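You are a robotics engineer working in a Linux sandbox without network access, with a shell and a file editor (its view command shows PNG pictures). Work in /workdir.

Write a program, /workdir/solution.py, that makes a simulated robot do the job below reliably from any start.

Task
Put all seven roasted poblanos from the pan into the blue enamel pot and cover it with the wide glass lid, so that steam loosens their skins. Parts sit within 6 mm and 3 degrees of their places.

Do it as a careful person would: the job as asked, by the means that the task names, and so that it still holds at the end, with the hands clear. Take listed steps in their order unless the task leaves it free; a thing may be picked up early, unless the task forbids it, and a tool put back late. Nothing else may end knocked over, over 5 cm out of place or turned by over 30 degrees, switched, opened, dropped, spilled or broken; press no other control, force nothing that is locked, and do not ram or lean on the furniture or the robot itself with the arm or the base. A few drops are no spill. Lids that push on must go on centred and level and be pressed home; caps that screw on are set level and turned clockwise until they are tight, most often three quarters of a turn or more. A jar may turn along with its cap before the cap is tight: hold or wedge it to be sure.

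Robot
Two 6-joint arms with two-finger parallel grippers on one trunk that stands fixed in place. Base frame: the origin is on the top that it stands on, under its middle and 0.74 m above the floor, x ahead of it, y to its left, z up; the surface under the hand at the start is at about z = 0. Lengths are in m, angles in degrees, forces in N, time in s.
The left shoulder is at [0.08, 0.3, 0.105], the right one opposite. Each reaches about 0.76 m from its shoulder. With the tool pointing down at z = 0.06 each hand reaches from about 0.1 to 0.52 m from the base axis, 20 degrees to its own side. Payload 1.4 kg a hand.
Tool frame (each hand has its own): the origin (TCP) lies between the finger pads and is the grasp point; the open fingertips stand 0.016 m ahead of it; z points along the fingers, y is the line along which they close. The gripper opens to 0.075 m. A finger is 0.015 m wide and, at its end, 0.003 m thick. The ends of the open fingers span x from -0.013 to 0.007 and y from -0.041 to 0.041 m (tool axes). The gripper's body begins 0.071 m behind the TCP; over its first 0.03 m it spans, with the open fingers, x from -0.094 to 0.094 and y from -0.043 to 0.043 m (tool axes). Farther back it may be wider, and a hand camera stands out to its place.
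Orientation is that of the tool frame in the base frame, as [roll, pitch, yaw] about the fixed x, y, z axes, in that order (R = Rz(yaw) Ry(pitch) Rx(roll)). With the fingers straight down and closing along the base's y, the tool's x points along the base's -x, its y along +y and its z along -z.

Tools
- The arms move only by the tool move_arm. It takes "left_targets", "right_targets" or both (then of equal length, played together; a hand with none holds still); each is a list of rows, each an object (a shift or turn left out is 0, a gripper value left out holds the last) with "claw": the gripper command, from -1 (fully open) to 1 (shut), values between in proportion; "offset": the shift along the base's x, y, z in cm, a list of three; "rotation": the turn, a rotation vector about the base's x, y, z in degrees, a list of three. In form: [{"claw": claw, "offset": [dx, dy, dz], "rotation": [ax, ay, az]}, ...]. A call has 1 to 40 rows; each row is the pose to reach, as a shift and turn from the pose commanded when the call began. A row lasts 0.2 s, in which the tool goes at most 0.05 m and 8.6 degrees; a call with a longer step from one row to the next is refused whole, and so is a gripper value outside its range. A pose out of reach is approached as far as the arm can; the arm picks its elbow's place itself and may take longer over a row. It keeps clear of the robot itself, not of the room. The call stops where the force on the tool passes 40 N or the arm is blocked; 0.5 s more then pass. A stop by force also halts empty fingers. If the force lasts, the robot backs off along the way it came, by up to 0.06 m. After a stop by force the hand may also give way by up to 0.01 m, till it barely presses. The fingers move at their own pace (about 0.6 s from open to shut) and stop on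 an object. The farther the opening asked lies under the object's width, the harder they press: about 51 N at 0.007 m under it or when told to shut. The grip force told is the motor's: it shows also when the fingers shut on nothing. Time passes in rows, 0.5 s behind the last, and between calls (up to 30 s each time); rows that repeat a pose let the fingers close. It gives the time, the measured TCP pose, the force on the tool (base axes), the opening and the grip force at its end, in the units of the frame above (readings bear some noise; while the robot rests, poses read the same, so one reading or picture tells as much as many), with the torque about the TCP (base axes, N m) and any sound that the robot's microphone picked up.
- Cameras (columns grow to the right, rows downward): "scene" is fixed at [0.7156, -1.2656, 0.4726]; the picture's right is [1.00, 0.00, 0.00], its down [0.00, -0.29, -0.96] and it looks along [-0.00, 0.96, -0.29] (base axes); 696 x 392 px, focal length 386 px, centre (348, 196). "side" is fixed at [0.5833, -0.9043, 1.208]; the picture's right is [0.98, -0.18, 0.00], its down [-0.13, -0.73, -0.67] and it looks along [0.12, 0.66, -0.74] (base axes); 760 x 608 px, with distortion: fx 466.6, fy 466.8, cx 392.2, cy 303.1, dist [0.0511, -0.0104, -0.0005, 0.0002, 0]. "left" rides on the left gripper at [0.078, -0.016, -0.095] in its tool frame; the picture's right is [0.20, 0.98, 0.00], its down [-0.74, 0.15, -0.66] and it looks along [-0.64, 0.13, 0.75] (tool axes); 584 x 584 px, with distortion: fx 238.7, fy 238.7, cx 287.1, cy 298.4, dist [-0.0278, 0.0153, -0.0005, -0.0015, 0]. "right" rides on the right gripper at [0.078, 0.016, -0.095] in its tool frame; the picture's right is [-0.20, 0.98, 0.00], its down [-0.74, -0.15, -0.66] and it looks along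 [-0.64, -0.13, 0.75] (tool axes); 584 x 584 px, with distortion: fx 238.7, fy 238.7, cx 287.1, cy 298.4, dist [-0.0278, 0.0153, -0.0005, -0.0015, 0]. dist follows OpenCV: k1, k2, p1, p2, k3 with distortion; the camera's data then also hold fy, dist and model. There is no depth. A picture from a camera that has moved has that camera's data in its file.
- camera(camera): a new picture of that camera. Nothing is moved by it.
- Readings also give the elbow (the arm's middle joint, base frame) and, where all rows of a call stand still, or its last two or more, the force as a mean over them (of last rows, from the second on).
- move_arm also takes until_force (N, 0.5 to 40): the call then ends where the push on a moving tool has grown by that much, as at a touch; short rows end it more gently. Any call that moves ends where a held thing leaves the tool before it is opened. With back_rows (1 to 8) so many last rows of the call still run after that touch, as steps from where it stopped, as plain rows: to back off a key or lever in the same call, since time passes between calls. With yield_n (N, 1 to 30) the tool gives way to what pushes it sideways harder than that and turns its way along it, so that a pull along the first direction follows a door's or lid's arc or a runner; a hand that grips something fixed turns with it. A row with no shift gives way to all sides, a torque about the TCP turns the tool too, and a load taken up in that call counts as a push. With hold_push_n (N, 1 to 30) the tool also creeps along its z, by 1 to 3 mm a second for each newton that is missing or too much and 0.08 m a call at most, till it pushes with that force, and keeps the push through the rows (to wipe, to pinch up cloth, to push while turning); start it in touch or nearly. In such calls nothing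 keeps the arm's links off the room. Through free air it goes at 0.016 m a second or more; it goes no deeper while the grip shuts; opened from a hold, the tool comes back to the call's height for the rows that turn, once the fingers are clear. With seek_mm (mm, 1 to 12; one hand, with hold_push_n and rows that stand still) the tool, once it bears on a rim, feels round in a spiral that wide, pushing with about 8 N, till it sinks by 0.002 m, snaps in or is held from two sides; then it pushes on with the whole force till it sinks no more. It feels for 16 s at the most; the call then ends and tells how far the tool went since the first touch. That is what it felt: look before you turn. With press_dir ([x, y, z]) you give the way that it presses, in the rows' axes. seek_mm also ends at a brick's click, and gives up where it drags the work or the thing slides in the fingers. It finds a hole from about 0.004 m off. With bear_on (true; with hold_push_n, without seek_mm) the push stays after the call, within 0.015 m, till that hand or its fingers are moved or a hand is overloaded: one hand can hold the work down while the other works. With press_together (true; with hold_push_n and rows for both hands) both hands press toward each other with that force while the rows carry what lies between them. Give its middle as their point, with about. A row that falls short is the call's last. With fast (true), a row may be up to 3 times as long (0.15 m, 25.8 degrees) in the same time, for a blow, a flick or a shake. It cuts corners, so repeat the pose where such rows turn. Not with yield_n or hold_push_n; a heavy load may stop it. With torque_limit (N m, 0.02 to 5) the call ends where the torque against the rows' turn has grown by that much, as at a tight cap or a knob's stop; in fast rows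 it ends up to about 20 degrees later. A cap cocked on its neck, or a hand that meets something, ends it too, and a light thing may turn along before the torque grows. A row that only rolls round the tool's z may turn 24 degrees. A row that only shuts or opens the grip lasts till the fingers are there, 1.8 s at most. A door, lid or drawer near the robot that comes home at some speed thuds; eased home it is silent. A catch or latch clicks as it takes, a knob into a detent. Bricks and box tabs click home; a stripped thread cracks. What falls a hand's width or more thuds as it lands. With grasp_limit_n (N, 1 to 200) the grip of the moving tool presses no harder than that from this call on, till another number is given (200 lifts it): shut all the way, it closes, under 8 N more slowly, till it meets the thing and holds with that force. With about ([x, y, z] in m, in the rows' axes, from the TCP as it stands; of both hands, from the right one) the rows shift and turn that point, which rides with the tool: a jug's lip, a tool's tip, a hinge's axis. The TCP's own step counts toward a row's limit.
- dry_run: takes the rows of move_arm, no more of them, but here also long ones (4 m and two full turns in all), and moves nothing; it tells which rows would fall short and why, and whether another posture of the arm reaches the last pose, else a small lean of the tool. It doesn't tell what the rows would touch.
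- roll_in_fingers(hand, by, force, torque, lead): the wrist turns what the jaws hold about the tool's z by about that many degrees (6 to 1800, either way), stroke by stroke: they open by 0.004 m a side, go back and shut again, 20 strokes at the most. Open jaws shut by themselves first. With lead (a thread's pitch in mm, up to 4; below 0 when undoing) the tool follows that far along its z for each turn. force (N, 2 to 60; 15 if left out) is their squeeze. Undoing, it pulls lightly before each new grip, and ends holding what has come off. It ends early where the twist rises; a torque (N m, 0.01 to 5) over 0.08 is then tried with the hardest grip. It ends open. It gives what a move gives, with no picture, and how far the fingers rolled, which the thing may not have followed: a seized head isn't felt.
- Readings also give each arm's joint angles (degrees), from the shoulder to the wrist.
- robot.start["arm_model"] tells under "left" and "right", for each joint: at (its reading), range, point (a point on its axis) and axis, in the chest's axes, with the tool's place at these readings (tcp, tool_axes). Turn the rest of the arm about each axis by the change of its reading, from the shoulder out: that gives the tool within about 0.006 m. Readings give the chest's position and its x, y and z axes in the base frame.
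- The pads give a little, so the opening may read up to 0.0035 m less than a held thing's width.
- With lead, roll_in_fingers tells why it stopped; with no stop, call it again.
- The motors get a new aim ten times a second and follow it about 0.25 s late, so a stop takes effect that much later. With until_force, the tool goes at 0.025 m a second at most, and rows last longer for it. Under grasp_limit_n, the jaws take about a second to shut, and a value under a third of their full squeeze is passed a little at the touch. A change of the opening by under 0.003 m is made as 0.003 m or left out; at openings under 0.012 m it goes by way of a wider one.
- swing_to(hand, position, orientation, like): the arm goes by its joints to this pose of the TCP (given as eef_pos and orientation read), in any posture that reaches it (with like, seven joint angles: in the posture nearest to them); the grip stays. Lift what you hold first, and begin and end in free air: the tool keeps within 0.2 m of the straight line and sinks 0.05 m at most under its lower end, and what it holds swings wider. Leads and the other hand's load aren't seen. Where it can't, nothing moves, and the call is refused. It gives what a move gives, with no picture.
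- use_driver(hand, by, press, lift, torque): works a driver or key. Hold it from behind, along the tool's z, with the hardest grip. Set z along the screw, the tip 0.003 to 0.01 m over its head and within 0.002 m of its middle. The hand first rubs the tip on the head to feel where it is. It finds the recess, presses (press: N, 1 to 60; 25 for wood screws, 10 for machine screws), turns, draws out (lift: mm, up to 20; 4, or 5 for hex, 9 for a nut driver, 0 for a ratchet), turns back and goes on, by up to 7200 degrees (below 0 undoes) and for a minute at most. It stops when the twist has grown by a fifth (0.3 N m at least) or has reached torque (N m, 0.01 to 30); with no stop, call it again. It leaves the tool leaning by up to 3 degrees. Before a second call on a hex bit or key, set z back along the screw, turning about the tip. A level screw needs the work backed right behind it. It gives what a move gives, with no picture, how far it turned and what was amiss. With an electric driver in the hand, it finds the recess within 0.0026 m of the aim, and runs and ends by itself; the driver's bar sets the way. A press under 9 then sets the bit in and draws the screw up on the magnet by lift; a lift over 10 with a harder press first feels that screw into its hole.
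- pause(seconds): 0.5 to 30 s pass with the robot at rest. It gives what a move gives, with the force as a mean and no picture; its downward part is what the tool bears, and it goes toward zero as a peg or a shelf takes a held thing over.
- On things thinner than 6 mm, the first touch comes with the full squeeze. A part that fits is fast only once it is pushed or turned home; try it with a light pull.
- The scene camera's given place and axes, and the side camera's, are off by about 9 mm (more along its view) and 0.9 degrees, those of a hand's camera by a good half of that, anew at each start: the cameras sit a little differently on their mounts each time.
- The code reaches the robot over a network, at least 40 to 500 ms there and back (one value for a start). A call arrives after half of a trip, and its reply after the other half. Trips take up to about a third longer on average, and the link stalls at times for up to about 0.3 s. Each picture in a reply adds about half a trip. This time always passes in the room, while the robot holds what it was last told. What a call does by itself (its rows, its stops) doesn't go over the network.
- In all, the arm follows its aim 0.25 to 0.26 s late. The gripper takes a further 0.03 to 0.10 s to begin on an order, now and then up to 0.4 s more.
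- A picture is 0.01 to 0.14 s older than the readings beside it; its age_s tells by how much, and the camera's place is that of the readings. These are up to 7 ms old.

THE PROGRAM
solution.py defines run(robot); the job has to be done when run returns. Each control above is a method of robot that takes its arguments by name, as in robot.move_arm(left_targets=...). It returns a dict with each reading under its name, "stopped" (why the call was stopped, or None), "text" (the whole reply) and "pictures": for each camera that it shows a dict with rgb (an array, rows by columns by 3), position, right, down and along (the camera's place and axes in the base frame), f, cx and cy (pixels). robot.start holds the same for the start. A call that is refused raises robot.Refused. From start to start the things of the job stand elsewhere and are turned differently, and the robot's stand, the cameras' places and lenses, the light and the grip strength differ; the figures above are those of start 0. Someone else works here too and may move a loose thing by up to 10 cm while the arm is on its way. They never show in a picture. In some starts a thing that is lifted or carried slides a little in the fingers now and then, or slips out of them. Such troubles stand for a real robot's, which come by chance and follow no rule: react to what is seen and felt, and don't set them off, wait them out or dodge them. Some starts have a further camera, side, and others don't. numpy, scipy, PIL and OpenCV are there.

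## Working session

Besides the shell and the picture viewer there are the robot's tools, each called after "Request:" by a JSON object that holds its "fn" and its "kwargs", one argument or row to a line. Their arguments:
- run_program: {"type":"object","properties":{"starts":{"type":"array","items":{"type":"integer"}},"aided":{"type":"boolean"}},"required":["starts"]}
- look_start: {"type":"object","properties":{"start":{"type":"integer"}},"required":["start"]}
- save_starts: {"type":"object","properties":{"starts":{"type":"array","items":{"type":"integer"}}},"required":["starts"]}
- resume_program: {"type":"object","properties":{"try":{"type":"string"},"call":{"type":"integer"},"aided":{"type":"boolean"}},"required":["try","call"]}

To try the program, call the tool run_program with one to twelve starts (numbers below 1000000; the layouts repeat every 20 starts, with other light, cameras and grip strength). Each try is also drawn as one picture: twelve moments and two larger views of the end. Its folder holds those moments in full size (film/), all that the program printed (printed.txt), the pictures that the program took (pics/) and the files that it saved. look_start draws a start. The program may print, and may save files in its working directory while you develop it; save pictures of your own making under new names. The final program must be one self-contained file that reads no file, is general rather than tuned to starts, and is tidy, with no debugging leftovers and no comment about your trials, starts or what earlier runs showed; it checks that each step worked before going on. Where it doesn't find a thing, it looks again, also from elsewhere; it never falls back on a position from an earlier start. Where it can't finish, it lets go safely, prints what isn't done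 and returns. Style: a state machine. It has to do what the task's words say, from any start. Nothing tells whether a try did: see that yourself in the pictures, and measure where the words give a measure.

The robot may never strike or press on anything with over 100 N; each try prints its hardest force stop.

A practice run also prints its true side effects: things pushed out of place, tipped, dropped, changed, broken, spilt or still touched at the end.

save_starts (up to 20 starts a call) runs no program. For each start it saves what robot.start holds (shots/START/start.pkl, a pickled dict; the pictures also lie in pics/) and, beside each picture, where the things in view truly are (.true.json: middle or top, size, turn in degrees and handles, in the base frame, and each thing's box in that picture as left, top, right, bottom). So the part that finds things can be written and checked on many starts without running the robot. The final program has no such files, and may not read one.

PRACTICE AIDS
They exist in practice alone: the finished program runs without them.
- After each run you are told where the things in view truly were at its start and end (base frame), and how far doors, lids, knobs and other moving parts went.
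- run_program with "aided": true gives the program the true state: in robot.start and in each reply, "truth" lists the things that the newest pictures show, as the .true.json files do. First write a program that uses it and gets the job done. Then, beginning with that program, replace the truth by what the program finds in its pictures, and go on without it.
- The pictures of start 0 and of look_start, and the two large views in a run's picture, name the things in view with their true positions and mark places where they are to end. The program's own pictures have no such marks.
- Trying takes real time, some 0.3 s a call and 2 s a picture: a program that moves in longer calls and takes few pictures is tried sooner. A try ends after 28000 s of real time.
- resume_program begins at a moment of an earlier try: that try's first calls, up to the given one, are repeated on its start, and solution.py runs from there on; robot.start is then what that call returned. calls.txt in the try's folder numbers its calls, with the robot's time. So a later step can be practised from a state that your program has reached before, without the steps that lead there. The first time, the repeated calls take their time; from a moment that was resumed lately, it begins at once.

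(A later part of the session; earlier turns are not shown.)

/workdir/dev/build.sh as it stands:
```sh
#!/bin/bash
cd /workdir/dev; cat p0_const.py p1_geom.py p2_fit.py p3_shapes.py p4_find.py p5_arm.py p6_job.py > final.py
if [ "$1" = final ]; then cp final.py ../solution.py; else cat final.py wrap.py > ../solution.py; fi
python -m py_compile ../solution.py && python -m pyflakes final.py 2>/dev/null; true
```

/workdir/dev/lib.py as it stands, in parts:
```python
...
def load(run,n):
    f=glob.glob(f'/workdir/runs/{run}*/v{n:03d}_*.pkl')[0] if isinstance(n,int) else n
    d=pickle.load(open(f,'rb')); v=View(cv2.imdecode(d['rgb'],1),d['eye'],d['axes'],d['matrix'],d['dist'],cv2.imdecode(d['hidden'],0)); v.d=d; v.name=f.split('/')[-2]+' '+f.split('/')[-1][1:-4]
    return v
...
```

Request:
{"fn": "run_program", "kwargs": {
  "starts": [20,800002,811123,822244,833365,844486],
  "aided": false
}}

```text
start 20: the program ran to its end; ended at 420 s after 212 calls; force stops 0; side effects: none; picture: runs/031_start20/film.png
truly, at the start (base frame, m): blue enamel pot middle [0.348, -0.022, 0.055], turned 166.0 degrees; roasted poblano middle [0.492, -0.303, 0.021], turned -157.0 degrees; roasted poblano middle [0.416, -0.286, 0.021], turned 11.0 degrees; roasted poblano middle [0.336, -0.298, 0.021], turned -160.0 degrees; roasted poblano middle [0.257, -0.295, 0.021], turned -170.0 degrees; roasted poblano middle [0.456, -0.429, 0.021], turned 26.0 degrees; roasted poblano middle [0.369, -0.441, 0.021], turned -171.0 degrees; roasted poblano middle [0.286, -0.423, 0.021], turned 21.0 degrees; wide glass lid middle [0.373, 0.321, 0.03], turned 94.0 degrees; mill spindle middle [0.255, -0.598, 0.098], turned 90.0 degrees; spindle block middle [0.255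, -0.62, 0.019], turned 90.0 degrees; crank washer middle [0.255, -0.648, 0.039], turned 90.0 degrees; clay dish middle [0.11, -0.605, 0.019], turned 90.0 degrees; nylon bush middle [0.195, -0.702, 0.012], turned 90.0 degrees; roasting pan middle [0.373, -0.364, 0.007], turned 88.0 degrees; wing nut middle [0.275, -0.75, 0.01], turned -170.0 degrees
truly, at the end (base frame, m): blue enamel pot middle [0.348, -0.022, 0.055], turned 166.0 degrees; roasted poblano middle [0.432, 0.021, 0.021], turned -126.0 degrees; roasted poblano middle [0.335, -0.046, 0.021], turned 47.0 degrees; roasted poblano middle [0.291, 0.022, 0.021], turned -64.0 degrees; roasted poblano middle [0.297, -0.075, 0.021], turned -147.0 degrees; roasted poblano middle [0.384, 0.021, 0.021], turned 51.0 degrees; roasted poblano middle [0.394, 0.09, 0.025], turned -102.0 degrees; roasted poblano middle [0.395, -0.051, 0.021], turned -134.0 degrees; wide glass lid middle [0.346, -0.021, 0.132], turned 41.0 degrees; roasting pan middle [0.373, -0.364, 0.007], turned 88.0 degrees; mill spindle middle [0.255, -0.598, 0.098], turned 90.0 degrees
{'find_pot': 1, 'approach': 10, 'survey': 6, 'recover': 1, 'find_lid': 1, 'take_lid': 1, 'seat_lid': 1} in 7 covered True t 419.6

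start 800002: the program ran to its end; ended at 398 s after 205 calls; force stops 0; side effects: none; picture: runs/031_start800002/film.png
truly, at the start (base frame, m): blue enamel pot middle [0.35, -0.02, 0.055], turned 165.0 degrees; roasted poblano middle [0.492, -0.3, 0.021], turned -157.0 degrees; roasted poblano middle [0.416, -0.282, 0.021], turned 11.0 degrees; roasted poblano middle [0.336, -0.295, 0.021], turned -160.0 degrees; roasted poblano middle [0.257, -0.293, 0.021], turned -170.0 degrees; roasted poblano middle [0.456, -0.425, 0.021], turned 26.0 degrees; roasted poblano middle [0.369, -0.438, 0.021], turned -171.0 degrees; roasted poblano middle [0.287, -0.42, 0.021], turned 21.0 degrees; wide glass lid middle [0.37, 0.327, 0.03], turned 90.0 degrees; roasting pan middle [0.374, -0.361, 0.007], turned 88.0 degrees; mill spindle middle [0.255, -0.598, 0.098], turned 90.0 degrees; spindle block middle [0.255, -0.62, 0.019], turned 90.0 degrees; slotted divider middle [0.319, 0.27, -0.31], turned 90.0 degrees; slotted divider middle [0.283, 0.27, -0.31], turned 90.0 degrees; clay dish middle [0.11, -0.605, 0.019], turned 90.0 degrees; corn husk tamale middle [0.301, -0.152, -0.284], turned 90.0 degrees
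truly, at the end (base frame, m): blue enamel pot middle [0.35, -0.02, 0.055], turned 165.0 degrees; roasted poblano middle [0.318, -0.087, 0.025], turned 117.0 degrees; roasted poblano middle [0.386, 0.013, 0.021], turned 52.0 degrees; roasted poblano middle [0.336, -0.029, 0.021], turned -141.0 degrees; roasted poblano middle [0.327, 0.058, 0.021], turned 138.0 degrees; roasted poblano middle [0.389, -0.069, 0.028], turned 93.0 degrees; roasted poblano middle [0.272, -0.033, 0.021], turned 137.0 degrees; roasted poblano middle [0.445, 0.002, 0.021], turned 49.0 degrees; wide glass lid middle [0.348, -0.019, 0.132], turned 36.0 degrees; roasting pan middle [0.374, -0.361, 0.007], turned 88.0 degrees; mill spindle middle [0.255, -0.598, 0.098], turned 90.0 degrees
{'find_pot': 1, 'approach': 9, 'survey': 4, 'find_lid': 1, 'take_lid': 1, 'seat_lid': 1} in 7 covered True t 397.6

start 811123: the program ran to its end; ended at 380 s after 207 calls; force stops 0; side effects: none; picture: runs/031_start811123/film.png
truly, at the start (base frame, m): blue enamel pot middle [0.286, 0.088, 0.055], turned 180.0 degrees; roasted poblano middle [0.452, -0.197, 0.021], turned -156.0 degrees; roasted poblano middle [0.376, -0.182, 0.021], turned 13.0 degrees; roasted poblano middle [0.296, -0.197, 0.021], turned -159.0 degrees; roasted poblano middle [0.216, -0.197, 0.021], turned -169.0 degrees; roasted poblano middle [0.42, -0.323, 0.021], turned 28.0 degrees; roasted poblano middle [0.333, -0.339, 0.021], turned -170.0 degrees; roasted poblano middle [0.251, -0.323, 0.021], turned 23.0 degrees; wide glass lid middle [0.331, 0.428, 0.03], turned 86.0 degrees; roasting pan middle [0.335, -0.261, 0.007], turned 90.0 degrees; mill spindle middle [0.205, -0.498, 0.098],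 turned 90.0 degrees; spindle block middle [0.205, -0.52, 0.019], turned 90.0 degrees; crank washer middle [0.205, -0.548, 0.039], turned 90.0 degrees; wing nut middle [0.225, -0.65, 0.01], turned -170.0 degrees; clay dish middle [0.06, -0.505, 0.019], turned 90.0 degrees; nylon bush middle [0.145, -0.602, 0.012], turned 90.0 degrees
truly, at the end (base frame, m): blue enamel pot middle [0.286, 0.088, 0.055], turned 180.0 degrees; roasted poblano middle [0.276, 0.202, 0.026], turned -78.0 degrees; roasted poblano middle [0.227, 0.068, 0.021], turned 63.0 degrees; roasted poblano middle [0.314, 0.151, 0.021], turned -103.0 degrees; roasted poblano middle [0.34, 0.083, 0.027], turned 171.0 degrees; roasted poblano middle [0.258, 0.126, 0.021], turned 70.0 degrees; roasted poblano middle [0.298, 0.014, 0.021], turned -21.0 degrees; roasted poblano middle [0.389, 0.148, 0.024], turned -173.0 degrees; wide glass lid middle [0.285, 0.088, 0.132], turned 18.0 degrees; roasting pan middle [0.336, -0.261, 0.007], turned 90.0 degrees; mill spindle middle [0.205, -0.498, 0.098], turned 90.0 degrees
{'find_pot': 1, 'approach': 9, 'survey': 4, 'find_lid': 1, 'take_lid': 1, 'seat_lid': 1} in 7 covered True t 379.9

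start 822244: the program ran to its end; ended at 439 s after 206 calls; force stops 0; side effects: none; picture: runs/031_start822244/film.png
truly, at the start (base frame, m): blue enamel pot middle [0.343, 0.08, 0.055], turned 168.0 degrees; roasted poblano middle [0.494, -0.213, 0.021], turned -161.0 degrees; roasted poblano middle [0.419, -0.191, 0.021], turned 8.0 degrees; roasted poblano middle [0.338, -0.199, 0.021], turned -164.0 degrees; roasted poblano middle [0.259, -0.191, 0.021], turned -174.0 degrees; roasted poblano middle [0.45, -0.336, 0.021], turned 23.0 degrees; roasted poblano middle [0.363, -0.343, 0.021], turned -175.0 degrees; roasted poblano middle [0.282, -0.321, 0.021], turned 18.0 degrees; wide glass lid middle [0.387, 0.433, 0.03], turned 89.0 degrees; roasting pan middle [0.372, -0.266, 0.007], turned 85.0 degrees; mill spindle middle [0.255, -0.498, 0.098], turned 90.0 degrees; spindle block middle [0.255, -0.52, 0.019], turned 90.0 degrees; clay dish middle [0.11, -0.505, 0.019], turned 90.0 degrees; nylon bush middle [0.195, -0.602, 0.012], turned 90.0 degrees; corn husk tamale middle [0.301, 0.152, -0.284], turned 90.0 degrees; feed worm middle [0.205, -0.665, 0.017], turned 90.0 degrees
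truly, at the end (base frame, m): blue enamel pot middle [0.343, 0.08, 0.055], turned 168.0 degrees; roasted poblano middle [0.42, 0.108, 0.038], turned 100.0 degrees; roasted poblano middle [0.393, 0.072, 0.023], turned -117.0 degrees; roasted poblano middle [0.349, 0.01, 0.021], turned -72.0 degrees; roasted poblano middle [0.359, 0.171, 0.021], turned 135.0 degrees; roasted poblano middle [0.304, 0.109, 0.021], turned 62.0 degrees; roasted poblano middle [0.383, 0.133, 0.021], turned 145.0 degrees; roasted poblano middle [0.287, 0.054, 0.021], turned 80.0 degrees; wide glass lid middle [0.342, 0.081, 0.132], turned 29.0 degrees; roasting pan middle [0.372, -0.266, 0.007], turned 85.0 degrees; mill spindle middle [0.255, -0.498, 0.098], turned 90.0 degrees
{'find_pot': 1, 'approach': 9, 'survey': 4, 'find_lid': 1, 'take_lid': 1, 'seat_lid': 1} in 7 covered True t 438.2

start 833365: the program ran to its end; ended at 433 s after 208 calls; force stops 0; side effects: none; picture: runs/031_start833365/film.png
truly, at the start (base frame, m): blue enamel pot middle [0.35, 0.08, 0.055], turned 165.0 degrees; roasted poblano middle [0.488, -0.191, 0.021], turned -155.0 degrees; roasted poblano middle [0.412, -0.175, 0.021], turned 13.0 degrees; roasted poblano middle [0.332, -0.191, 0.021], turned -158.0 degrees; roasted poblano middle [0.252, -0.191, 0.021], turned -168.0 degrees; roasted poblano middle [0.456, -0.317, 0.021], turned 28.0 degrees; roasted poblano middle [0.37, -0.333, 0.021], turned -169.0 degrees; roasted poblano middle [0.287, -0.318, 0.021], turned 23.0 degrees; wide glass lid middle [0.374, 0.427, 0.03], turned 89.0 degrees; roasting pan middle [0.371, -0.255, 0.007], turned 90.0 degrees; mill spindle middle [0.255, -0.498, 0.098], turned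 90.0 degrees; spindle block middle [0.255, -0.52, 0.019], turned 90.0 degrees; crank washer middle [0.255, -0.548, 0.039], turned 90.0 degrees; clay dish middle [0.11, -0.505, 0.019], turned 90.0 degrees; nylon bush middle [0.195, -0.602, 0.012], turned 90.0 degrees; wing nut middle [0.275, -0.65, 0.01], turned -170.0 degrees
truly, at the end (base frame, m): blue enamel pot middle [0.351, 0.08, 0.055], turned 165.0 degrees; roasted poblano middle [0.276, 0.101, 0.033], turned -63.0 degrees; roasted poblano middle [0.435, 0.08, 0.021], turned -8.0 degrees; roasted poblano middle [0.298, 0.052, 0.021], turned -175.0 degrees; roasted poblano middle [0.376, 0.178, 0.021], turned 108.0 degrees; roasted poblano middle [0.322, 0.123, 0.021], turned 59.0 degrees; roasted poblano middle [0.367, 0.024, 0.021], turned 154.0 degrees; roasted poblano middle [0.407, 0.135, 0.021], turned 140.0 degrees; wide glass lid middle [0.351, 0.08, 0.132], turned 30.0 degrees; roasting pan middle [0.371, -0.255, 0.007], turned 90.0 degrees; mill spindle middle [0.255, -0.498, 0.098], turned 90.0 degrees
{'find_pot': 1, 'approach': 9, 'survey': 4, 'find_lid': 1, 'take_lid': 1, 'seat_lid': 1} in 7 covered True t 432.0

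start 844486: the program ran to its end; ended at 373 s after 202 calls; force stops 0; side effects: none; picture: runs/031_start844486/film.png
truly, at the start (base frame, m): blue enamel pot middle [0.35, 0.08, 0.055], turned 165.0 degrees; roasted poblano middle [0.487, -0.186, 0.021], turned -156.0 degrees; roasted poblano middle [0.411, -0.17, 0.021], turned 13.0 degrees; roasted poblano middle [0.331, -0.186, 0.021], turned -159.0 degrees; roasted poblano middle [0.251, -0.185, 0.021], turned -169.0 degrees; roasted poblano middle [0.455, -0.312, 0.021], turned 28.0 degrees; roasted poblano middle [0.368, -0.327, 0.021], turned -170.0 degrees; roasted poblano middle [0.285, -0.312, 0.021], turned 23.0 degrees; wide glass lid middle [0.37, 0.419, 0.03], turned 91.0 degrees; roasting pan middle [0.37, -0.25, 0.007], turned 90.0 degrees; mill spindle middle [0.255, -0.498, 0.098], turned 90.0 degrees; spindle block middle [0.255, -0.52, 0.019], turned 90.0 degrees; crank washer middle [0.255, -0.548, 0.039], turned 90.0 degrees; clay dish middle [0.11, -0.505, 0.019], turned 90.0 degrees; nylon bush middle [0.195, -0.602, 0.012], turned 90.0 degrees; feed worm middle [0.205, -0.665, 0.017], turned 90.0 degrees
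truly, at the end (base frame, m): blue enamel pot middle [0.35, 0.08, 0.055], turned 165.0 degrees; roasted poblano middle [0.279, 0.104, 0.033], turned -70.0 degrees; roasted poblano middle [0.41, 0.061, 0.021], turned 75.0 degrees; roasted poblano middle [0.297, 0.05, 0.021], turned -155.0 degrees; roasted poblano middle [0.369, 0.196, 0.022], turned -82.0 degrees; roasted poblano middle [0.348, 0.005, 0.021], turned -22.0 degrees; roasted poblano middle [0.398, 0.132, 0.021], turned -42.0 degrees; roasted poblano middle [0.311, 0.13, 0.021], turned -109.0 degrees; wide glass lid middle [0.349, 0.08, 0.132], turned 31.0 degrees; roasting pan middle [0.37, -0.25, 0.007], turned 90.0 degrees; mill spindle middle [0.255, -0.498, 0.098], turned 90.0 degrees
{'find_pot': 1, 'approach': 9, 'survey': 4, 'find_lid': 1, 'take_lid': 1, 'seat_lid': 1} in 7 covered True t 372.9
```

```bash
cd /workdir/dev; python summ.py 031_start20 | cut -c1-300; ./build.sh final; cmp final.py ../solution.py && echo clean; grep -c "truth\|pickle\|dev.log" ../solution.py; diff final_v1.txt ../solution.py
```

```text
031_start20 find_pot s G483/9.5(r-2) z34 G493/10.6(r-4) z52 G469/11.1(r-4) z51 G483/9.3(r-4) z52 G465/11.3(r-4) z84 G483/9.8(r-4) z99 EXC Trouble('the right hand fell short') recover s s G479/8.2(r-4) z98 s s s watch_pot find_lid take_lid watch_pot seat_lid R R R check_cover R
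clean
0
1219d1218
<         arm.set_fingers(arm.width + 0.016, GENTLE_GRIP)
1221a1221
>         arm.set_fingers(arm.width + 0.016, GENTLE_GRIP)
```

Request:
{"fn": "run_program", "kwargs": {
  "starts": [900007,911128,922249,933370,944491,955612,966733,977854,988975,990016,991237,992458],
  "aided": false
}}

```text
start 900007: the program ran to its end; ended at 408 s after 226 calls; force stops 0; side effects: none; picture: runs/032_start900007/film.png
truly, at the start (base frame, m): blue enamel pot middle [0.4, 0.13, 0.055], turned 165.0 degrees; roasted poblano middle [0.547, -0.141, 0.021], turned -156.0 degrees; roasted poblano middle [0.471, -0.124, 0.021], turned 12.0 degrees; roasted poblano middle [0.391, -0.138, 0.021], turned -159.0 degrees; roasted poblano middle [0.311, -0.137, 0.021], turned -169.0 degrees; roasted poblano middle [0.513, -0.267, 0.021], turned 27.0 degrees; roasted poblano middle [0.426, -0.28, 0.021], turned -170.0 degrees; roasted poblano middle [0.344, -0.264, 0.021], turned 22.0 degrees; wide glass lid middle [0.444, 0.472, 0.03], turned 95.0 degrees; roasting pan middle [0.429, -0.203, 0.007], turned 89.0 degrees; mill spindle middle [0.305, -0.448, 0.098], turned 90.0 degrees; spindle block middle [0.305, -0.47, 0.019], turned 90.0 degrees; crank washer middle [0.305, -0.498, 0.039], turned 90.0 degrees; clay dish middle [0.16, -0.455, 0.019], turned 90.0 degrees; nylon bush middle [0.245, -0.552, 0.012], turned 90.0 degrees; wing nut middle [0.325, -0.6, 0.01], turned -170.0 degrees
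truly, at the end (base frame, m): blue enamel pot middle [0.4, 0.13, 0.055], turned 165.0 degrees; roasted poblano middle [0.362, 0.192, 0.035], turned -103.0 degrees; roasted poblano middle [0.445, 0.14, 0.021], turned -93.0 degrees; roasted poblano middle [0.418, 0.094, 0.021], turned -89.0 degrees; roasted poblano middle [0.346, 0.099, 0.03], turned 65.0 degrees; roasted poblano middle [0.331, 0.163, 0.021], turned 71.0 degrees; roasted poblano middle [0.412, 0.213, 0.021], turned 16.0 degrees; roasted poblano middle [0.481, 0.184, 0.021], turned 70.0 degrees; wide glass lid middle [0.4, 0.131, 0.132], turned 43.0 degrees; roasting pan middle [0.429, -0.203, 0.007], turned 89.0 degrees; mill spindle middle [0.305, -0.448, 0.098], turned 90.0 degrees

start 911128: the program ran to its end; ended at 410 s after 204 calls; force stops 0; side effects: none; picture: runs/032_start911128/film.png
truly, at the start (base frame, m): blue enamel pot middle [0.35, 0.08, 0.055], turned 165.0 degrees; roasted poblano middle [0.494, -0.198, 0.021], turned -156.0 degrees; roasted poblano middle [0.417, -0.183, 0.021], turned 13.0 degrees; roasted poblano middle [0.337, -0.198, 0.021], turned -159.0 degrees; roasted poblano middle [0.258, -0.198, 0.021], turned -169.0 degrees; roasted poblano middle [0.461, -0.325, 0.021], turned 28.0 degrees; roasted poblano middle [0.374, -0.34, 0.021], turned -170.0 degrees; roasted poblano middle [0.292, -0.325, 0.021], turned 23.0 degrees; wide glass lid middle [0.368, 0.433, 0.03], turned 91.0 degrees; roasting pan middle [0.377, -0.262, 0.007], turned 90.0 degrees; mill spindle middle [0.255, -0.498, 0.098], turned 90.0 degrees; spindle block middle [0.255, -0.52, 0.019], turned 90.0 degrees; clay dish middle [0.11, -0.505, 0.019], turned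 90.0 degrees; nylon bush middle [0.195, -0.602, 0.012], turned 90.0 degrees; corn husk tamale middle [0.301, 0.152, -0.284], turned 90.0 degrees; slotted divider middle [0.319, 0.37, -0.31], turned 90.0 degrees
truly, at the end (base frame, m): blue enamel pot middle [0.351, 0.08, 0.055], turned 165.0 degrees; roasted poblano middle [0.379, 0.082, 0.044], turned 38.0 degrees; roasted poblano middle [0.355, 0.167, 0.021], turned -77.0 degrees; roasted poblano middle [0.304, 0.107, 0.021], turned -129.0 degrees; roasted poblano middle [0.444, 0.082, 0.021], turned 157.0 degrees; roasted poblano middle [0.411, 0.131, 0.021], turned 145.0 degrees; roasted poblano middle [0.387, 0.024, 0.021], turned 18.0 degrees; roasted poblano middle [0.307, 0.036, 0.021], turned 109.0 degrees; wide glass lid middle [0.351, 0.08, 0.132], turned 31.0 degrees; roasting pan middle [0.377, -0.262, 0.007], turned 90.0 degrees; mill spindle middle [0.255, -0.498, 0.098], turned 90.0 degrees

start 922249: the program ran to its end; ended at 419 s after 208 calls; force stops 0; side effects: none; picture: runs/032_start922249/film.png
truly, at the start (base frame, m): blue enamel pot middle [0.4, -0.02, 0.055], turned 165.0 degrees; roasted poblano middle [0.541, -0.293, 0.021], turned -156.0 degrees; roasted poblano middle [0.465, -0.277, 0.021], turned 13.0 degrees; roasted poblano middle [0.385, -0.292, 0.021], turned -159.0 degrees; roasted poblano middle [0.305, -0.292, 0.021], turned -169.0 degrees; roasted poblano middle [0.508, -0.419, 0.021], turned 28.0 degrees; roasted poblano middle [0.422, -0.434, 0.021], turned -170.0 degrees; roasted poblano middle [0.339, -0.419, 0.021], turned 23.0 degrees; wide glass lid middle [0.437, 0.326, 0.03], turned 95.0 degrees; roasting pan middle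 [0.424, -0.357, 0.007], turned 90.0 degrees; mill spindle middle [0.305, -0.598, 0.098], turned 90.0 degrees; spindle block middle [0.305, -0.62, 0.019], turned 90.0 degrees; clay dish middle [0.16, -0.605, 0.019], turned 90.0 degrees; slotted divider middle [0.369, 0.27, -0.31], turned 90.0 degrees; slotted divider middle [0.333, 0.27, -0.31], turned 90.0 degrees; corn husk tamale middle [0.351, -0.152, -0.284], turned 90.0 degrees
truly, at the end (base frame, m): blue enamel pot middle [0.4, -0.02, 0.055], turned 165.0 degrees; roasted poblano middle [0.373, 0.069, 0.022], turned 40.0 degrees; roasted poblano middle [0.392, -0.042, 0.021], turned -28.0 degrees; roasted poblano middle [0.449, 0.035, 0.021], turned -99.0 degrees; roasted poblano middle [0.452, -0.055, 0.021], turned 27.0 degrees; roasted poblano middle [0.346, 0.018, 0.031], turned -33.0 degrees; roasted poblano middle [0.506, -0.024, 0.021], turned 22.0 degrees; roasted poblano middle [0.36, -0.07, 0.021], turned 70.0 degrees; wide glass lid middle [0.399, -0.019, 0.132], turned 50.0 degrees; roasting pan middle [0.424, -0.356, 0.007], turned 90.0 degrees; mill spindle middle [0.305, -0.598, 0.098], turned 90.0 degrees

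start 933370: the program ran to its end; ended at 384 s after 216 calls; force stops 0; side effects: none; picture: runs/032_start933370/film.png
truly, at the start (base frame, m): blue enamel pot middle [0.26, 0.036, 0.055], turned 6.0 degrees; roasted poblano middle [0.483, -0.238, 0.021], turned -156.0 degrees; roasted poblano middle [0.407, -0.222, 0.021], turned 12.0 degrees; roasted poblano middle [0.326, -0.236, 0.021], turned -159.0 degrees; roasted poblano middle [0.247, -0.235, 0.021], turned -169.0 degrees; roasted poblano middle [0.449, -0.364, 0.021], turned 27.0 degrees; roasted poblano middle [0.362, -0.378, 0.021], turned -170.0 degrees; roasted poblano middle [0.28, -0.362, 0.021], turned 22.0 degrees; wide glass lid middle [0.405, 0.371, 0.03], turned 92.0 degrees; roasting pan middle [0.365, -0.301, 0.007], turned 89.0 degrees; mill spindle middle [0.255, -0.548, 0.098], turned 90.0 degrees; spindle block middle [0.255, -0.57, 0.019], turned 90.0 degrees; crank washer middle [0.255, -0.598, 0.039], turned 90.0 degrees; clay dish middle [0.11, -0.555, 0.019], turned 90.0 degrees; nylon bush middle [0.195, -0.652, 0.012], turned 90.0 degrees; wing nut middle [0.275, -0.7, 0.01], turned -170.0 degrees
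truly, at the end (base frame, m): blue enamel pot middle [0.26, 0.036, 0.055], turned 6.0 degrees; roasted poblano middle [0.224, 0.062, 0.035], turned 81.0 degrees; roasted poblano middle [0.261, -0.019, 0.021], turned 142.0 degrees; roasted poblano middle [0.187, 0.037, 0.021], turned -6.0 degrees; roasted poblano middle [0.316, 0.093, 0.027], turned 158.0 degrees; roasted poblano middle [0.238, 0.119, 0.021], turned 121.0 degrees; roasted poblano middle [0.282, 0.061, 0.021], turned 39.0 degrees; roasted poblano middle [0.343, 0.022, 0.027], turned 161.0 degrees; wide glass lid middle [0.26, 0.035, 0.132], turned 32.0 degrees; roasting pan middle [0.365, -0.301, 0.007], turned 89.0 degrees; mill spindle middle [0.255, -0.548, 0.098], turned 90.0 degrees

start 944491: the program ran to its end; ended at 419 s after 217 calls; force stops 1, the hardest at 40 N; side effects: none; picture: runs/032_start944491/film.png
truly, at the start (base frame, m): blue enamel pot middle [0.4, 0.08, 0.055], turned 165.0 degrees; roasted poblano middle [0.554, -0.197, 0.021], turned -157.0 degrees; roasted poblano middle [0.478, -0.18, 0.021], turned 11.0 degrees; roasted poblano middle [0.398, -0.193, 0.021], turned -160.0 degrees; roasted poblano middle [0.318, -0.19, 0.021], turned -170.0 degrees; roasted poblano middle [0.518, -0.323, 0.021], turned 26.0 degrees; roasted poblano middle [0.431, -0.335, 0.021], turned -171.0 degrees; roasted poblano middle [0.348, -0.318, 0.021], turned 21.0 degrees; wide glass lid middle [0.425, 0.423, 0.03], turned 89.0 degrees; roasting pan middle [0.435, -0.258, 0.007], turned 88.0 degrees; mill spindle middle [0.305, -0.498, 0.098], turned 90.0 degrees; spindle block middle [0.305, -0.52, 0.019], turned 90.0 degrees; clay dish middle [0.16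, -0.505, 0.019], turned 90.0 degrees; nylon bush middle [0.245, -0.602, 0.012], turned 90.0 degrees; corn husk tamale middle [0.351, 0.152, -0.284], turned 90.0 degrees; slotted divider middle [0.369, 0.37, -0.31], turned 90.0 degrees
truly, at the end (base frame, m): blue enamel pot middle [0.4, 0.08, 0.055], turned 165.0 degrees; roasted poblano middle [0.399, 0.135, 0.035], turned 18.0 degrees; roasted poblano middle [0.444, 0.05, 0.024], turned 144.0 degrees; roasted poblano middle [0.453, 0.153, 0.021], turned -57.0 degrees; roasted poblano middle [0.388, 0.001, 0.021], turned -45.0 degrees; roasted poblano middle [0.364, 0.113, 0.021], turned -168.0 degrees; roasted poblano middle [0.342, 0.064, 0.021], turned -117.0 degrees; roasted poblano middle [0.471, 0.106, 0.021], turned 101.0 degrees; wide glass lid middle [0.401, 0.08, 0.132], turned 35.0 degrees; roasting pan middle [0.435, -0.258, 0.007], turned 88.0 degrees; mill spindle middle [0.305, -0.498, 0.098], turned 90.0 degrees

start 955612: the program ran to its end; ended at 446 s after 238 calls; force stops 0; side effects: none; picture: runs/032_start955612/film.png
truly, at the start (base frame, m): blue enamel pot middle [0.337, 0.084, 0.055], turned 169.0 degrees; roasted poblano middle [0.497, -0.194, 0.021], turned -154.0 degrees; roasted poblano middle [0.421, -0.181, 0.021], turned 14.0 degrees; roasted poblano middle [0.341, -0.198, 0.021], turned -157.0 degrees; roasted poblano middle [0.262, -0.2, 0.021], turned -167.0 degrees; roasted poblano middle [0.468, -0.322, 0.021], turned 29.0 degrees; roasted poblano middle [0.382, -0.339, 0.021], turned -168.0 degrees; roasted poblano middle [0.299, -0.326, 0.021], turned 24.0 degrees; wide glass lid middle [0.364, 0.423, 0.03], turned 94.0 degrees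; roasting pan middle [0.382, -0.261, 0.007], turned 91.0 degrees; mill spindle middle [0.255, -0.498, 0.098], turned 90.0 degrees; spindle block middle [0.255, -0.52, 0.019], turned 90.0 degrees; crank washer middle [0.255, -0.548, 0.039], turned 90.0 degrees; clay dish middle [0.11, -0.505, 0.019], turned 90.0 degrees; nylon bush middle [0.195, -0.602, 0.012], turned 90.0 degrees; wing nut middle [0.275, -0.65, 0.01], turned -170.0 degrees
truly, at the end (base frame, m): blue enamel pot middle [0.338, 0.083, 0.055], turned 168.0 degrees; roasted poblano middle [0.43, 0.053, 0.026], turned 167.0 degrees; roasted poblano middle [0.29, 0.143, 0.021], turned -44.0 degrees; roasted poblano middle [0.379, 0.096, 0.021], turned -69.0 degrees; roasted poblano middle [0.311, 0.025, 0.032], turned 119.0 degrees; roasted poblano middle [0.361, 0.026, 0.021], turned 155.0 degrees; roasted poblano middle [0.366, 0.161, 0.021], turned -35.0 degrees; roasted poblano middle [0.28, 0.07, 0.021], turned 103.0 degrees; wide glass lid middle [0.337, 0.084, 0.132], turned 32.0 degrees; roasting pan middle [0.382, -0.261, 0.007], turned 91.0 degrees; mill spindle middle [0.255, -0.498, 0.098], turned 90.0 degrees

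start 966733: the program ran to its end; ended at 372 s after 208 calls; force stops 0; side effects: none; picture: runs/032_start966733/film.png
truly, at the start (base frame, m): blue enamel pot middle [0.356, -0.024, 0.055], turned 174.0 degrees; roasted poblano middle [0.537, -0.286, 0.021], turned -156.0 degrees; roasted poblano middle [0.461, -0.27, 0.021], turned 13.0 degrees; roasted poblano middle [0.381, -0.286, 0.021], turned -159.0 degrees; roasted poblano middle [0.301, -0.285, 0.021], turned -169.0 degrees; roasted poblano middle [0.505, -0.412, 0.021], turned 28.0 degrees; roasted poblano middle [0.418, -0.427, 0.021], turned -170.0 degrees; roasted poblano middle [0.335, -0.412, 0.021], turned 23.0 degrees; wide glass lid middle [0.418, 0.321, 0.03], turned 95.0 degrees; mill spindle middle [0.305, -0.598, 0.098], turned 90.0 degrees; clay dish middle [0.16, -0.605, 0.019], turned 90.0 degrees; spindle block middle [0.305, -0.62, 0.019], turned 90.0 degrees; nylon bush middle [0.245, -0.702, 0.012], turned 90.0 degrees; bearing bridge middle [0.05, -0.69, 0.007], turned 90.0 degrees; feed worm middle [0.255, -0.765, 0.017], turned 90.0 degrees; mill crank middle [0.135, -0.76, 0.015], turned 90.0 degrees
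truly, at the end (base frame, m): blue enamel pot middle [0.356, -0.024, 0.055], turned 174.0 degrees; roasted poblano middle [0.415, -0.034, 0.041], turned 13.0 degrees; roasted poblano middle [0.374, 0.008, 0.021], turned -116.0 degrees; roasted poblano middle [0.288, 0.0, 0.021], turned -132.0 degrees; roasted poblano middle [0.447, -0.003, 0.021], turned -177.0 degrees; roasted poblano middle [0.386, -0.083, 0.021], turned -175.0 degrees; roasted poblano middle [0.35, 0.052, 0.021], turned 123.0 degrees; roasted poblano middle [0.334, -0.067, 0.021], turned 161.0 degrees; wide glass lid middle [0.356, -0.024, 0.132], turned 46.0 degrees; roasting pan middle [0.42, -0.35, 0.007], turned 90.0 degrees; mill spindle middle [0.305, -0.598, 0.098], turned 90.0 degrees

start 977854: the program ran to its end; ended at 426 s after 208 calls; force stops 0; side effects: none; picture: runs/032_start977854/film.png
truly, at the start (base frame, m): blue enamel pot middle [0.35, 0.08, 0.055], turned 165.0 degrees; roasted poblano middle [0.497, -0.205, 0.021], turned -158.0 degrees; roasted poblano middle [0.422, -0.186, 0.021], turned 10.0 degrees; roasted poblano middle [0.341, -0.197, 0.021], turned -161.0 degrees; roasted poblano middle [0.262, -0.193, 0.021], turned -171.0 degrees; roasted poblano middle [0.459, -0.33, 0.021], turned 25.0 degrees; roasted poblano middle [0.372, -0.341, 0.021], turned -172.0 degrees; roasted poblano middle [0.29, -0.321, 0.021], turned 20.0 degrees; wide glass lid middle [0.401, 0.422, 0.03], turned 86.0 degrees; roasting pan middle [0.377, -0.263, 0.007], turned 87.0 degrees; mill spindle middle [0.255, -0.498, 0.098], turned 90.0 degrees; spindle block middle [0.255, -0.52, 0.019], turned 90.0 degrees; clay dish middle [0.11, -0.505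, 0.019], turned 90.0 degrees; nylon bush middle [0.195, -0.602, 0.012], turned 90.0 degrees; feed worm middle [0.205, -0.665, 0.017], turned 90.0 degrees; corn husk tamale middle [0.301, 0.152, -0.284], turned 90.0 degrees
truly, at the end (base frame, m): blue enamel pot middle [0.35, 0.08, 0.055], turned 165.0 degrees; roasted poblano middle [0.343, 0.094, 0.026], turned -121.0 degrees; roasted poblano middle [0.305, 0.152, 0.021], turned -63.0 degrees; roasted poblano middle [0.291, 0.055, 0.021], turned -156.0 degrees; roasted poblano middle [0.46, 0.059, 0.025], turned 160.0 degrees; roasted poblano middle [0.355, 0.015, 0.021], turned -40.0 degrees; roasted poblano middle [0.423, 0.087, 0.021], turned 10.0 degrees; roasted poblano middle [0.384, 0.144, 0.021], turned -50.0 degrees; wide glass lid middle [0.349, 0.08, 0.132], turned 30.0 degrees; roasting pan middle [0.377, -0.263, 0.007], turned 87.0 degrees; mill spindle middle [0.255, -0.498, 0.098], turned 90.0 degrees

start 988975: the program ran to its end; ended at 383 s after 205 calls; force stops 0; side effects: none; picture: runs/032_start988975/film.png
truly, at the start (base frame, m): blue enamel pot middle [0.302, 0.087, 0.055], turned 171.0 degrees; roasted poblano middle [0.487, -0.202, 0.021], turned -156.0 degrees; roasted poblano middle [0.411, -0.186, 0.021], turned 12.0 degrees; roasted poblano middle [0.331, -0.2, 0.021], turned -159.0 degrees; roasted poblano middle [0.251, -0.198, 0.021], turned -169.0 degrees; roasted poblano middle [0.453, -0.328, 0.021], turned 27.0 degrees; roasted poblano middle [0.366, -0.342, 0.021], turned -170.0 degrees; roasted poblano middle [0.283, -0.325, 0.021], turned 22.0 degrees; wide glass lid middle [0.42, 0.43, 0.03], turned -2.0 degrees; roasting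 pan middle [0.369, -0.265, 0.007], turned 89.0 degrees; mill spindle middle [0.255, -0.498, 0.098], turned 90.0 degrees; spindle block middle [0.255, -0.52, 0.019], turned 90.0 degrees; crank washer middle [0.255, -0.548, 0.039], turned 90.0 degrees; clay dish middle [0.11, -0.505, 0.019], turned 90.0 degrees; nylon bush middle [0.195, -0.602, 0.012], turned 90.0 degrees; wing nut middle [0.275, -0.65, 0.01], turned -170.0 degrees
truly, at the end (base frame, m): blue enamel pot middle [0.304, 0.088, 0.055], turned 171.0 degrees; roasted poblano middle [0.417, 0.133, 0.026], turned -151.0 degrees; roasted poblano middle [0.366, 0.064, 0.021], turned -162.0 degrees; roasted poblano middle [0.233, 0.09, 0.021], turned -115.0 degrees; roasted poblano middle [0.264, 0.13, 0.032], turned 66.0 degrees; roasted poblano middle [0.278, 0.031, 0.021], turned 126.0 degrees; roasted poblano middle [0.338, 0.126, 0.021], turned -16.0 degrees; roasted poblano middle [0.285, 0.164, 0.021], turned -59.0 degrees; wide glass lid middle [0.302, 0.087, 0.132], turned -62.0 degrees; roasting pan middle [0.369, -0.264, 0.007], turned 89.0 degrees; mill spindle middle [0.255, -0.498, 0.098], turned 90.0 degrees

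start 990016: the program ran to its end; ended at 388 s after 203 calls; force stops 0; side effects: none; picture: runs/032_start990016/film.png
truly, at the start (base frame, m): blue enamel pot middle [0.258, -0.005, 0.055], turned 175.0 degrees; roasted poblano middle [0.492, -0.279, 0.021], turned -154.0 degrees; roasted poblano middle [0.415, -0.265, 0.021], turned 14.0 degrees; roasted poblano middle [0.336, -0.282, 0.021], turned -157.0 degrees; roasted poblano middle [0.256, -0.284, 0.021], turned -167.0 degrees; roasted poblano middle [0.463, -0.406, 0.021], turned 29.0 degrees; roasted poblano middle [0.376, -0.423, 0.021], turned -168.0 degrees; roasted poblano middle [0.293, -0.41, 0.021], turned 24.0 degrees; wide glass lid middle [0.365, 0.323, 0.03], turned 95.0 degrees; roasting pan middle [0.377, -0.346, 0.007], turned 91.0 degrees; mill spindle middle [0.255, -0.598, 0.098], turned 90.0 degrees; spindle block middle [0.255, -0.62, 0.019], turned 90.0 degrees; crank washer middle [0.255, -0.648, 0.039], turned 90.0 degrees; slotted divider middle [0.319, 0.27, -0.31], turned 90.0 degrees; clay dish middle [0.11, -0.605, 0.019], turned 90.0 degrees; slotted divider middle [0.283, 0.27, -0.31], turned 90.0 degrees
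truly, at the end (base frame, m): blue enamel pot middle [0.258, -0.005, 0.055], turned 175.0 degrees; roasted poblano middle [0.188, 0.052, 0.026], turned 83.0 degrees; roasted poblano middle [0.273, -0.029, 0.021], turned -19.0 degrees; roasted poblano middle [0.252, 0.067, 0.021], turned -124.0 degrees; roasted poblano middle [0.332, 0.026, 0.021], turned 101.0 degrees; roasted poblano middle [0.217, -0.071, 0.031], turned 27.0 degrees; roasted poblano middle [0.302, -0.065, 0.021], turned 149.0 degrees; roasted poblano middle [0.196, -0.009, 0.021], turned 59.0 degrees; wide glass lid middle [0.256, -0.006, 0.132], turned 32.0 degrees; roasting pan middle [0.377, -0.346, 0.007], turned 91.0 degrees; mill spindle middle [0.255, -0.598, 0.098], turned 90.0 degrees

start 991237: the program ran to its end; ended at 391 s after 209 calls; force stops 0; side effects: none; picture: runs/032_start991237/film.png
truly, at the start (base frame, m): blue enamel pot middle [0.4, 0.13, 0.055], turned 165.0 degrees; roasted poblano middle [0.55, -0.155, 0.021], turned -159.0 degrees; roasted poblano middle [0.475, -0.135, 0.021], turned 9.0 degrees; roasted poblano middle [0.394, -0.145, 0.021], turned -162.0 degrees; roasted poblano middle [0.315, -0.14, 0.021], turned -172.0 degrees; roasted poblano middle [0.51, -0.279, 0.021], turned 24.0 degrees; roasted poblano middle [0.423, -0.289, 0.021], turned -173.0 degrees; roasted poblano middle [0.341, -0.269, 0.021], turned 19.0 degrees; wide glass lid middle [0.477, 0.489, 0.03], turned 0.0 degrees; roasting pan middle [0.43, -0.212, 0.007], turned 86.0 degrees; mill spindle middle [0.305, -0.448, 0.098], turned 90.0 degrees; spindle block middle [0.305, -0.47, 0.019], turned 90.0 degrees; crank washer middle [0.305, -0.498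, 0.039], turned 90.0 degrees; clay dish middle [0.16, -0.455, 0.019], turned 90.0 degrees; nylon bush middle [0.245, -0.552, 0.012], turned 90.0 degrees; wing nut middle [0.325, -0.6, 0.01], turned -170.0 degrees
truly, at the end (base frame, m): blue enamel pot middle [0.4, 0.13, 0.055], turned 165.0 degrees; roasted poblano middle [0.354, 0.062, 0.033], turned 20.0 degrees; roasted poblano middle [0.347, 0.188, 0.031], turned -12.0 degrees; roasted poblano middle [0.341, 0.12, 0.021], turned -52.0 degrees; roasted poblano middle [0.464, 0.099, 0.033], turned 145.0 degrees; roasted poblano middle [0.41, 0.152, 0.021], turned -51.0 degrees; roasted poblano middle [0.449, 0.197, 0.021], turned -72.0 degrees; roasted poblano middle [0.402, 0.056, 0.021], turned 100.0 degrees; wide glass lid middle [0.4, 0.129, 0.132], turned -51.0 degrees; roasting pan middle [0.43, -0.212, 0.007], turned 86.0 degrees; mill spindle middle [0.305, -0.448, 0.098], turned 90.0 degrees

start 992458: the program ran to its end; ended at 400 s after 208 calls; force stops 0; side effects: none; picture: runs/032_start992458/film.png
truly, at the start (base frame, m): blue enamel pot middle [0.38, 0.135, 0.055], turned 168.0 degrees; roasted poblano middle [0.558, -0.145, 0.021], turned -155.0 degrees; roasted poblano middle [0.481, -0.13, 0.021], turned 13.0 degrees; roasted poblano middle [0.401, -0.146, 0.021], turned -158.0 degrees; roasted poblano middle [0.322, -0.146, 0.021], turned -168.0 degrees; roasted poblano middle [0.526, -0.272, 0.021], turned 28.0 degrees; roasted poblano middle [0.44, -0.288, 0.021], turned -169.0 degrees; roasted poblano middle [0.357, -0.273, 0.021], turned 23.0 degrees; wide glass lid middle [0.425, 0.461, 0.03], turned 90.0 degrees; roasting pan middle [0.441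, -0.21, 0.007], turned 90.0 degrees; mill spindle middle [0.305, -0.448, 0.098], turned 90.0 degrees; spindle block middle [0.305, -0.47, 0.019], turned 90.0 degrees; crank washer middle [0.305, -0.498, 0.039], turned 90.0 degrees; clay dish middle [0.16, -0.455, 0.019], turned 90.0 degrees; nylon bush middle [0.245, -0.552, 0.012], turned 90.0 degrees; wing nut middle [0.325, -0.6, 0.01], turned -170.0 degrees
truly, at the end (base frame, m): blue enamel pot middle [0.38, 0.135, 0.055], turned 168.0 degrees; roasted poblano middle [0.271, 0.101, 0.021], turned -19.0 degrees; roasted poblano middle [0.45, 0.094, 0.03], turned -175.0 degrees; roasted poblano middle [0.378, 0.069, 0.021], turned -108.0 degrees; roasted poblano middle [0.362, 0.194, 0.021], turned 62.0 degrees; roasted poblano middle [0.454, 0.154, 0.021], turned 107.0 degrees; roasted poblano middle [0.335, 0.142, 0.021], turned -121.0 degrees; roasted poblano middle [0.445, 0.203, 0.021], turned -83.0 degrees; wide glass lid middle [0.379, 0.134, 0.132], turned 37.0 degrees; roasting pan middle [0.441, -0.21, 0.007], turned 90.0 degrees; mill spindle middle [0.305, -0.448, 0.098], turned 90.0 degrees
```

```bash
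cd /workdir/runs; python - <<'E'
import glob,json,re
for r in sorted(glob.glob('032*')):
    calls=[l.split() for l in open(r+'/calls.txt')]
    pics=sorted(glob.glob(r+'/pics/*.json'),key=lambda p:int(p.split('/')[-1].split('_')[0]))
    pics=[p for p in pics if not p.split('/')[-1].startswith('000')]
    out=[];n=0;k=0
    for c in calls:
        if c[3]=='camera':
            d=json.load(open(pics[k])); side='L' if 'left' in pics[k].split('/')[-1] else ''; k+=1
            out.append('%d%s'%(n,side)); n=0
        else:
            n+=1
            if c[3]!='move_arm': out.append(c[3])
    print(r[9:],' '.join(out),'| grasps',sum(o.isdigit() and int(o)>=9 for o in out))
E
grep -v "move_arm$\|camera$" 032_start944491/calls.txt
```

```text
900007 3L 1 1 1 1 1 13 4 1 1 13 4 1 1 13 4 1 1 13 5 1 1 13 4 1 1 1 13 4 1 1 14 4 1 1 1 1L 1L 1L 1L 9L 1L 1L 1L 5 1 1 1 1 1 4 | grasps 7
911128 3L 1 1 1 1 1 13 4 1 1 13 4 1 1 13 4 1 1 13 4 1 1 13 4 1 1 13 4 1 1 13 4 1 1 1 1L 1L 1L 1L 5 1 1 1 1 4 | grasps 7
922249 3L 1 1 1 1 1 13 4 1 1 13 4 1 1 14 4 1 1 13 5 1 1 13 4 1 1 14 4 1 1 13 5 1 1 1 1L 1L 1L 1L 7 1 1 1 4 | grasps 7
933370 3L 1 1 1 1 1 13 4 1 1 13 4 1 1 14 4 1 1 13 4 1 1 13 4 1 1 13 4 1 1 13 4 1 1 1 1L 1L 1L 1L 1L 1L 1L 1L 6 1 1 1 1 1 4 | grasps 7
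944491 3L 1 1 1 1 1 13 4 1 1 13 4 1 1 13 4 1 1 13 4 1 1 18 4 1 1 1 13 5 1 1 1 14 5 1 1 1 1L 1L 1L 1L 1L 6 1 1 1 4 | grasps 7
955612 3L 1 1 1 1 1 13 4 1 1 13 4 1 1 1 21 1 1 1 13 4 1 1 13 4 1 1 19 4 1 1 13 4 1 1 11 4 1 1 1 1L 1L 1L 1L 5 1 1 1 1 4 | grasps 8
966733 3L 1 1 1 1 1 13 4 1 1 13 4 1 1 13 4 1 1 13 4 1 1 14 4 1 1 14 4 1 1 13 5 1 1 1 1L 1L 1L 1L 6 1 1 1 1 4 | grasps 7
977854 3L 1 1 1 1 1 13 4 1 1 13 4 1 1 13 4 1 1 13 4 1 1 13 4 1 1 14 4 1 1 1 13 4 1 1 1 1L 1L 1L 1L 6 1 1 1 1 4 | grasps 7
988975 3L 1 1 1 1 1 13 4 1 1 13 4 1 1 13 4 1 1 13 4 1 1 13 4 1 1 13 4 1 1 13 5 1 1 1 1L 1L 1L 1L 5 1 1 1 1 4 | grasps 7
990016 3L 1 1 1 1 1 1 13 4 1 1 13 4 1 1 13 4 1 1 11 5 1 1 13 4 1 1 13 4 1 1 1 13 4 1 1 1 1L 1L 1L 1L 5 1 1 4 | grasps 7
991237 3L 1 1 1 1 1 13 4 1 1 13 4 1 1 1 13 4 1 1 14 4 1 1 13 4 1 1 1 13 4 1 1 13 4 1 1 1 1L 1L 1L 1L 5 1 1 1 1 4 | grasps 7
992458 3L 1 1 1 1 1 13 4 1 1 13 4 1 1 13 4 1 1 13 4 1 1 13 4 1 1 13 4 1 1 14 4 1 1 1 1L 1L 1L 1L 1L 6 1 1 1 1 4 | grasps 7
```

```bash
cd /workdir; cmp solution.py dev/final.py && echo same; wc -l solution.py; ls runs | tail -15; cat runs/032_start944491/calls.txt | head -150
```

```text
same
1387 solution.py
031_start822244
031_start833365
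031_start844486
032_start900007
032_start911128
032_start922249
032_start933370
032_start944491
032_start955612
032_start966733
032_start977854
032_start988975
032_start990016
032_start991237
032_start992458
1 2.2 s move_arm
2 4.5 s move_arm
3 6.9 s move_arm
4 7.0 s camera
5 10.3 s move_arm
6 10.5 s camera
7 12.2 s move_arm
8 12.4 s camera
9 18.8 s move_arm
10 19.0 s camera
11 22.3 s move_arm
12 22.4 s camera
13 24.5 s move_arm
14 24.7 s camera
15 26.7 s move_arm
16 28.3 s move_arm
17 29.8 s move_arm
18 31.3 s move_arm
19 32.8 s move_arm
20 34.2 s move_arm
21 35.7 s move_arm
22 37.2 s move_arm
23 38.6 s move_arm
24 42.1 s move_arm
25 43.5 s move_arm
26 45.6 s move_arm
27 49.7 s move_arm
28 49.8 s camera
29 55.9 s move_arm
30 57.5 s move_arm
31 60.1 s move_arm
32 62.2 s move_arm
33 62.4 s camera
34 67.3 s move_arm
35 67.4 s camera
36 69.4 s move_arm
37 69.6 s camera
38 71.5 s move_arm
39 73.0 s move_arm
40 74.5 s move_arm
41 76.0 s move_arm
42 77.4 s move_arm
43 78.9 s move_arm
44 80.4 s move_arm
45 81.8 s move_arm
46 83.3 s move_arm
47 86.4 s move_arm
48 87.8 s move_arm
49 89.7 s move_arm
50 94.6 s move_arm
51 94.7 s camera
52 101.7 s move_arm
53 103.4 s move_arm
54 105.9 s move_arm
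55 107.9 s move_arm
56 108.1 s camera
57 113.8 s move_arm
58 113.9 s camera
59 115.9 s move_arm
60 116.1 s camera
61 118.1 s move_arm
62 119.7 s move_arm
63 121.2 s move_arm
64 122.7 s move_arm
65 124.1 s move_arm
66 125.6 s move_arm
67 127.3 s move_arm
68 128.8 s move_arm
69 130.4 s move_arm
70 133.9 s move_arm
71 135.3 s move_arm
72 137.4 s move_arm
73 142.7 s move_arm
74 142.8 s camera
75 146.8 s move_arm
76 148.5 s move_arm
77 150.9 s move_arm
78 152.4 s move_arm
79 152.6 s camera
80 156.5 s move_arm
81 156.7 s camera
82 158.7 s move_arm
83 158.9 s camera
84 161.0 s move_arm
85 162.7 s move_arm
86 164.2 s move_arm
87 165.7 s move_arm
88 167.1 s move_arm
89 168.6 s move_arm
90 170.1 s move_arm
91 172.0 s move_arm
92 173.4 s move_arm
93 176.9 s move_arm
94 178.4 s move_arm
95 180.2 s move_arm
96 185.3 s move_arm
97 185.5 s camera
98 189.7 s move_arm
99 191.3 s move_arm
100 193.8 s move_arm
101 195.7 s move_arm
102 195.9 s camera
103 199.3 s move_arm
104 199.5 s camera
105 201.6 s move_arm
106 201.7 s camera
107 203.9 s move_arm
108 205.3 s move_arm
109 206.8 s move_arm
110 208.3 s move_arm
111 209.8 s move_arm
112 211.2 s move_arm
113 212.7 s move_arm
114 215.9 s move_arm
115 217.4 s move_arm
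116 219.1 s move_arm
117 220.9 s move_arm
118 222.4 s move_arm
119 224.1 s move_arm
120 225.6 s move_arm
121 228.0 s move_arm
122 229.6 s move_arm
123 231.1 s move_arm
124 235.8 s move_arm
125 236.0 s camera
126 243.4 s move_arm
127 245.1 s move_arm
128 247.6 s move_arm
129 249.2 s move_arm
130 249.5 s camera
131 255.8 s move_arm
132 256.0 s camera
133 259.5 s move_arm
134 259.7 s camera
135 261.6 s move_arm
136 261.8 s camera
137 263.8 s move_arm
138 265.5 s move_arm
139 266.9 s move_arm
140 268.6 s move_arm
141 270.3 s move_arm
142 271.8 s move_arm
143 273.4 s move_arm
144 275.1 s move_arm
145 276.6 s move_arm
146 279.6 s move_arm
147 281.1 s move_arm
148 283.2 s move_arm
149 287.5 s move_arm
150 287.7 s camera
```

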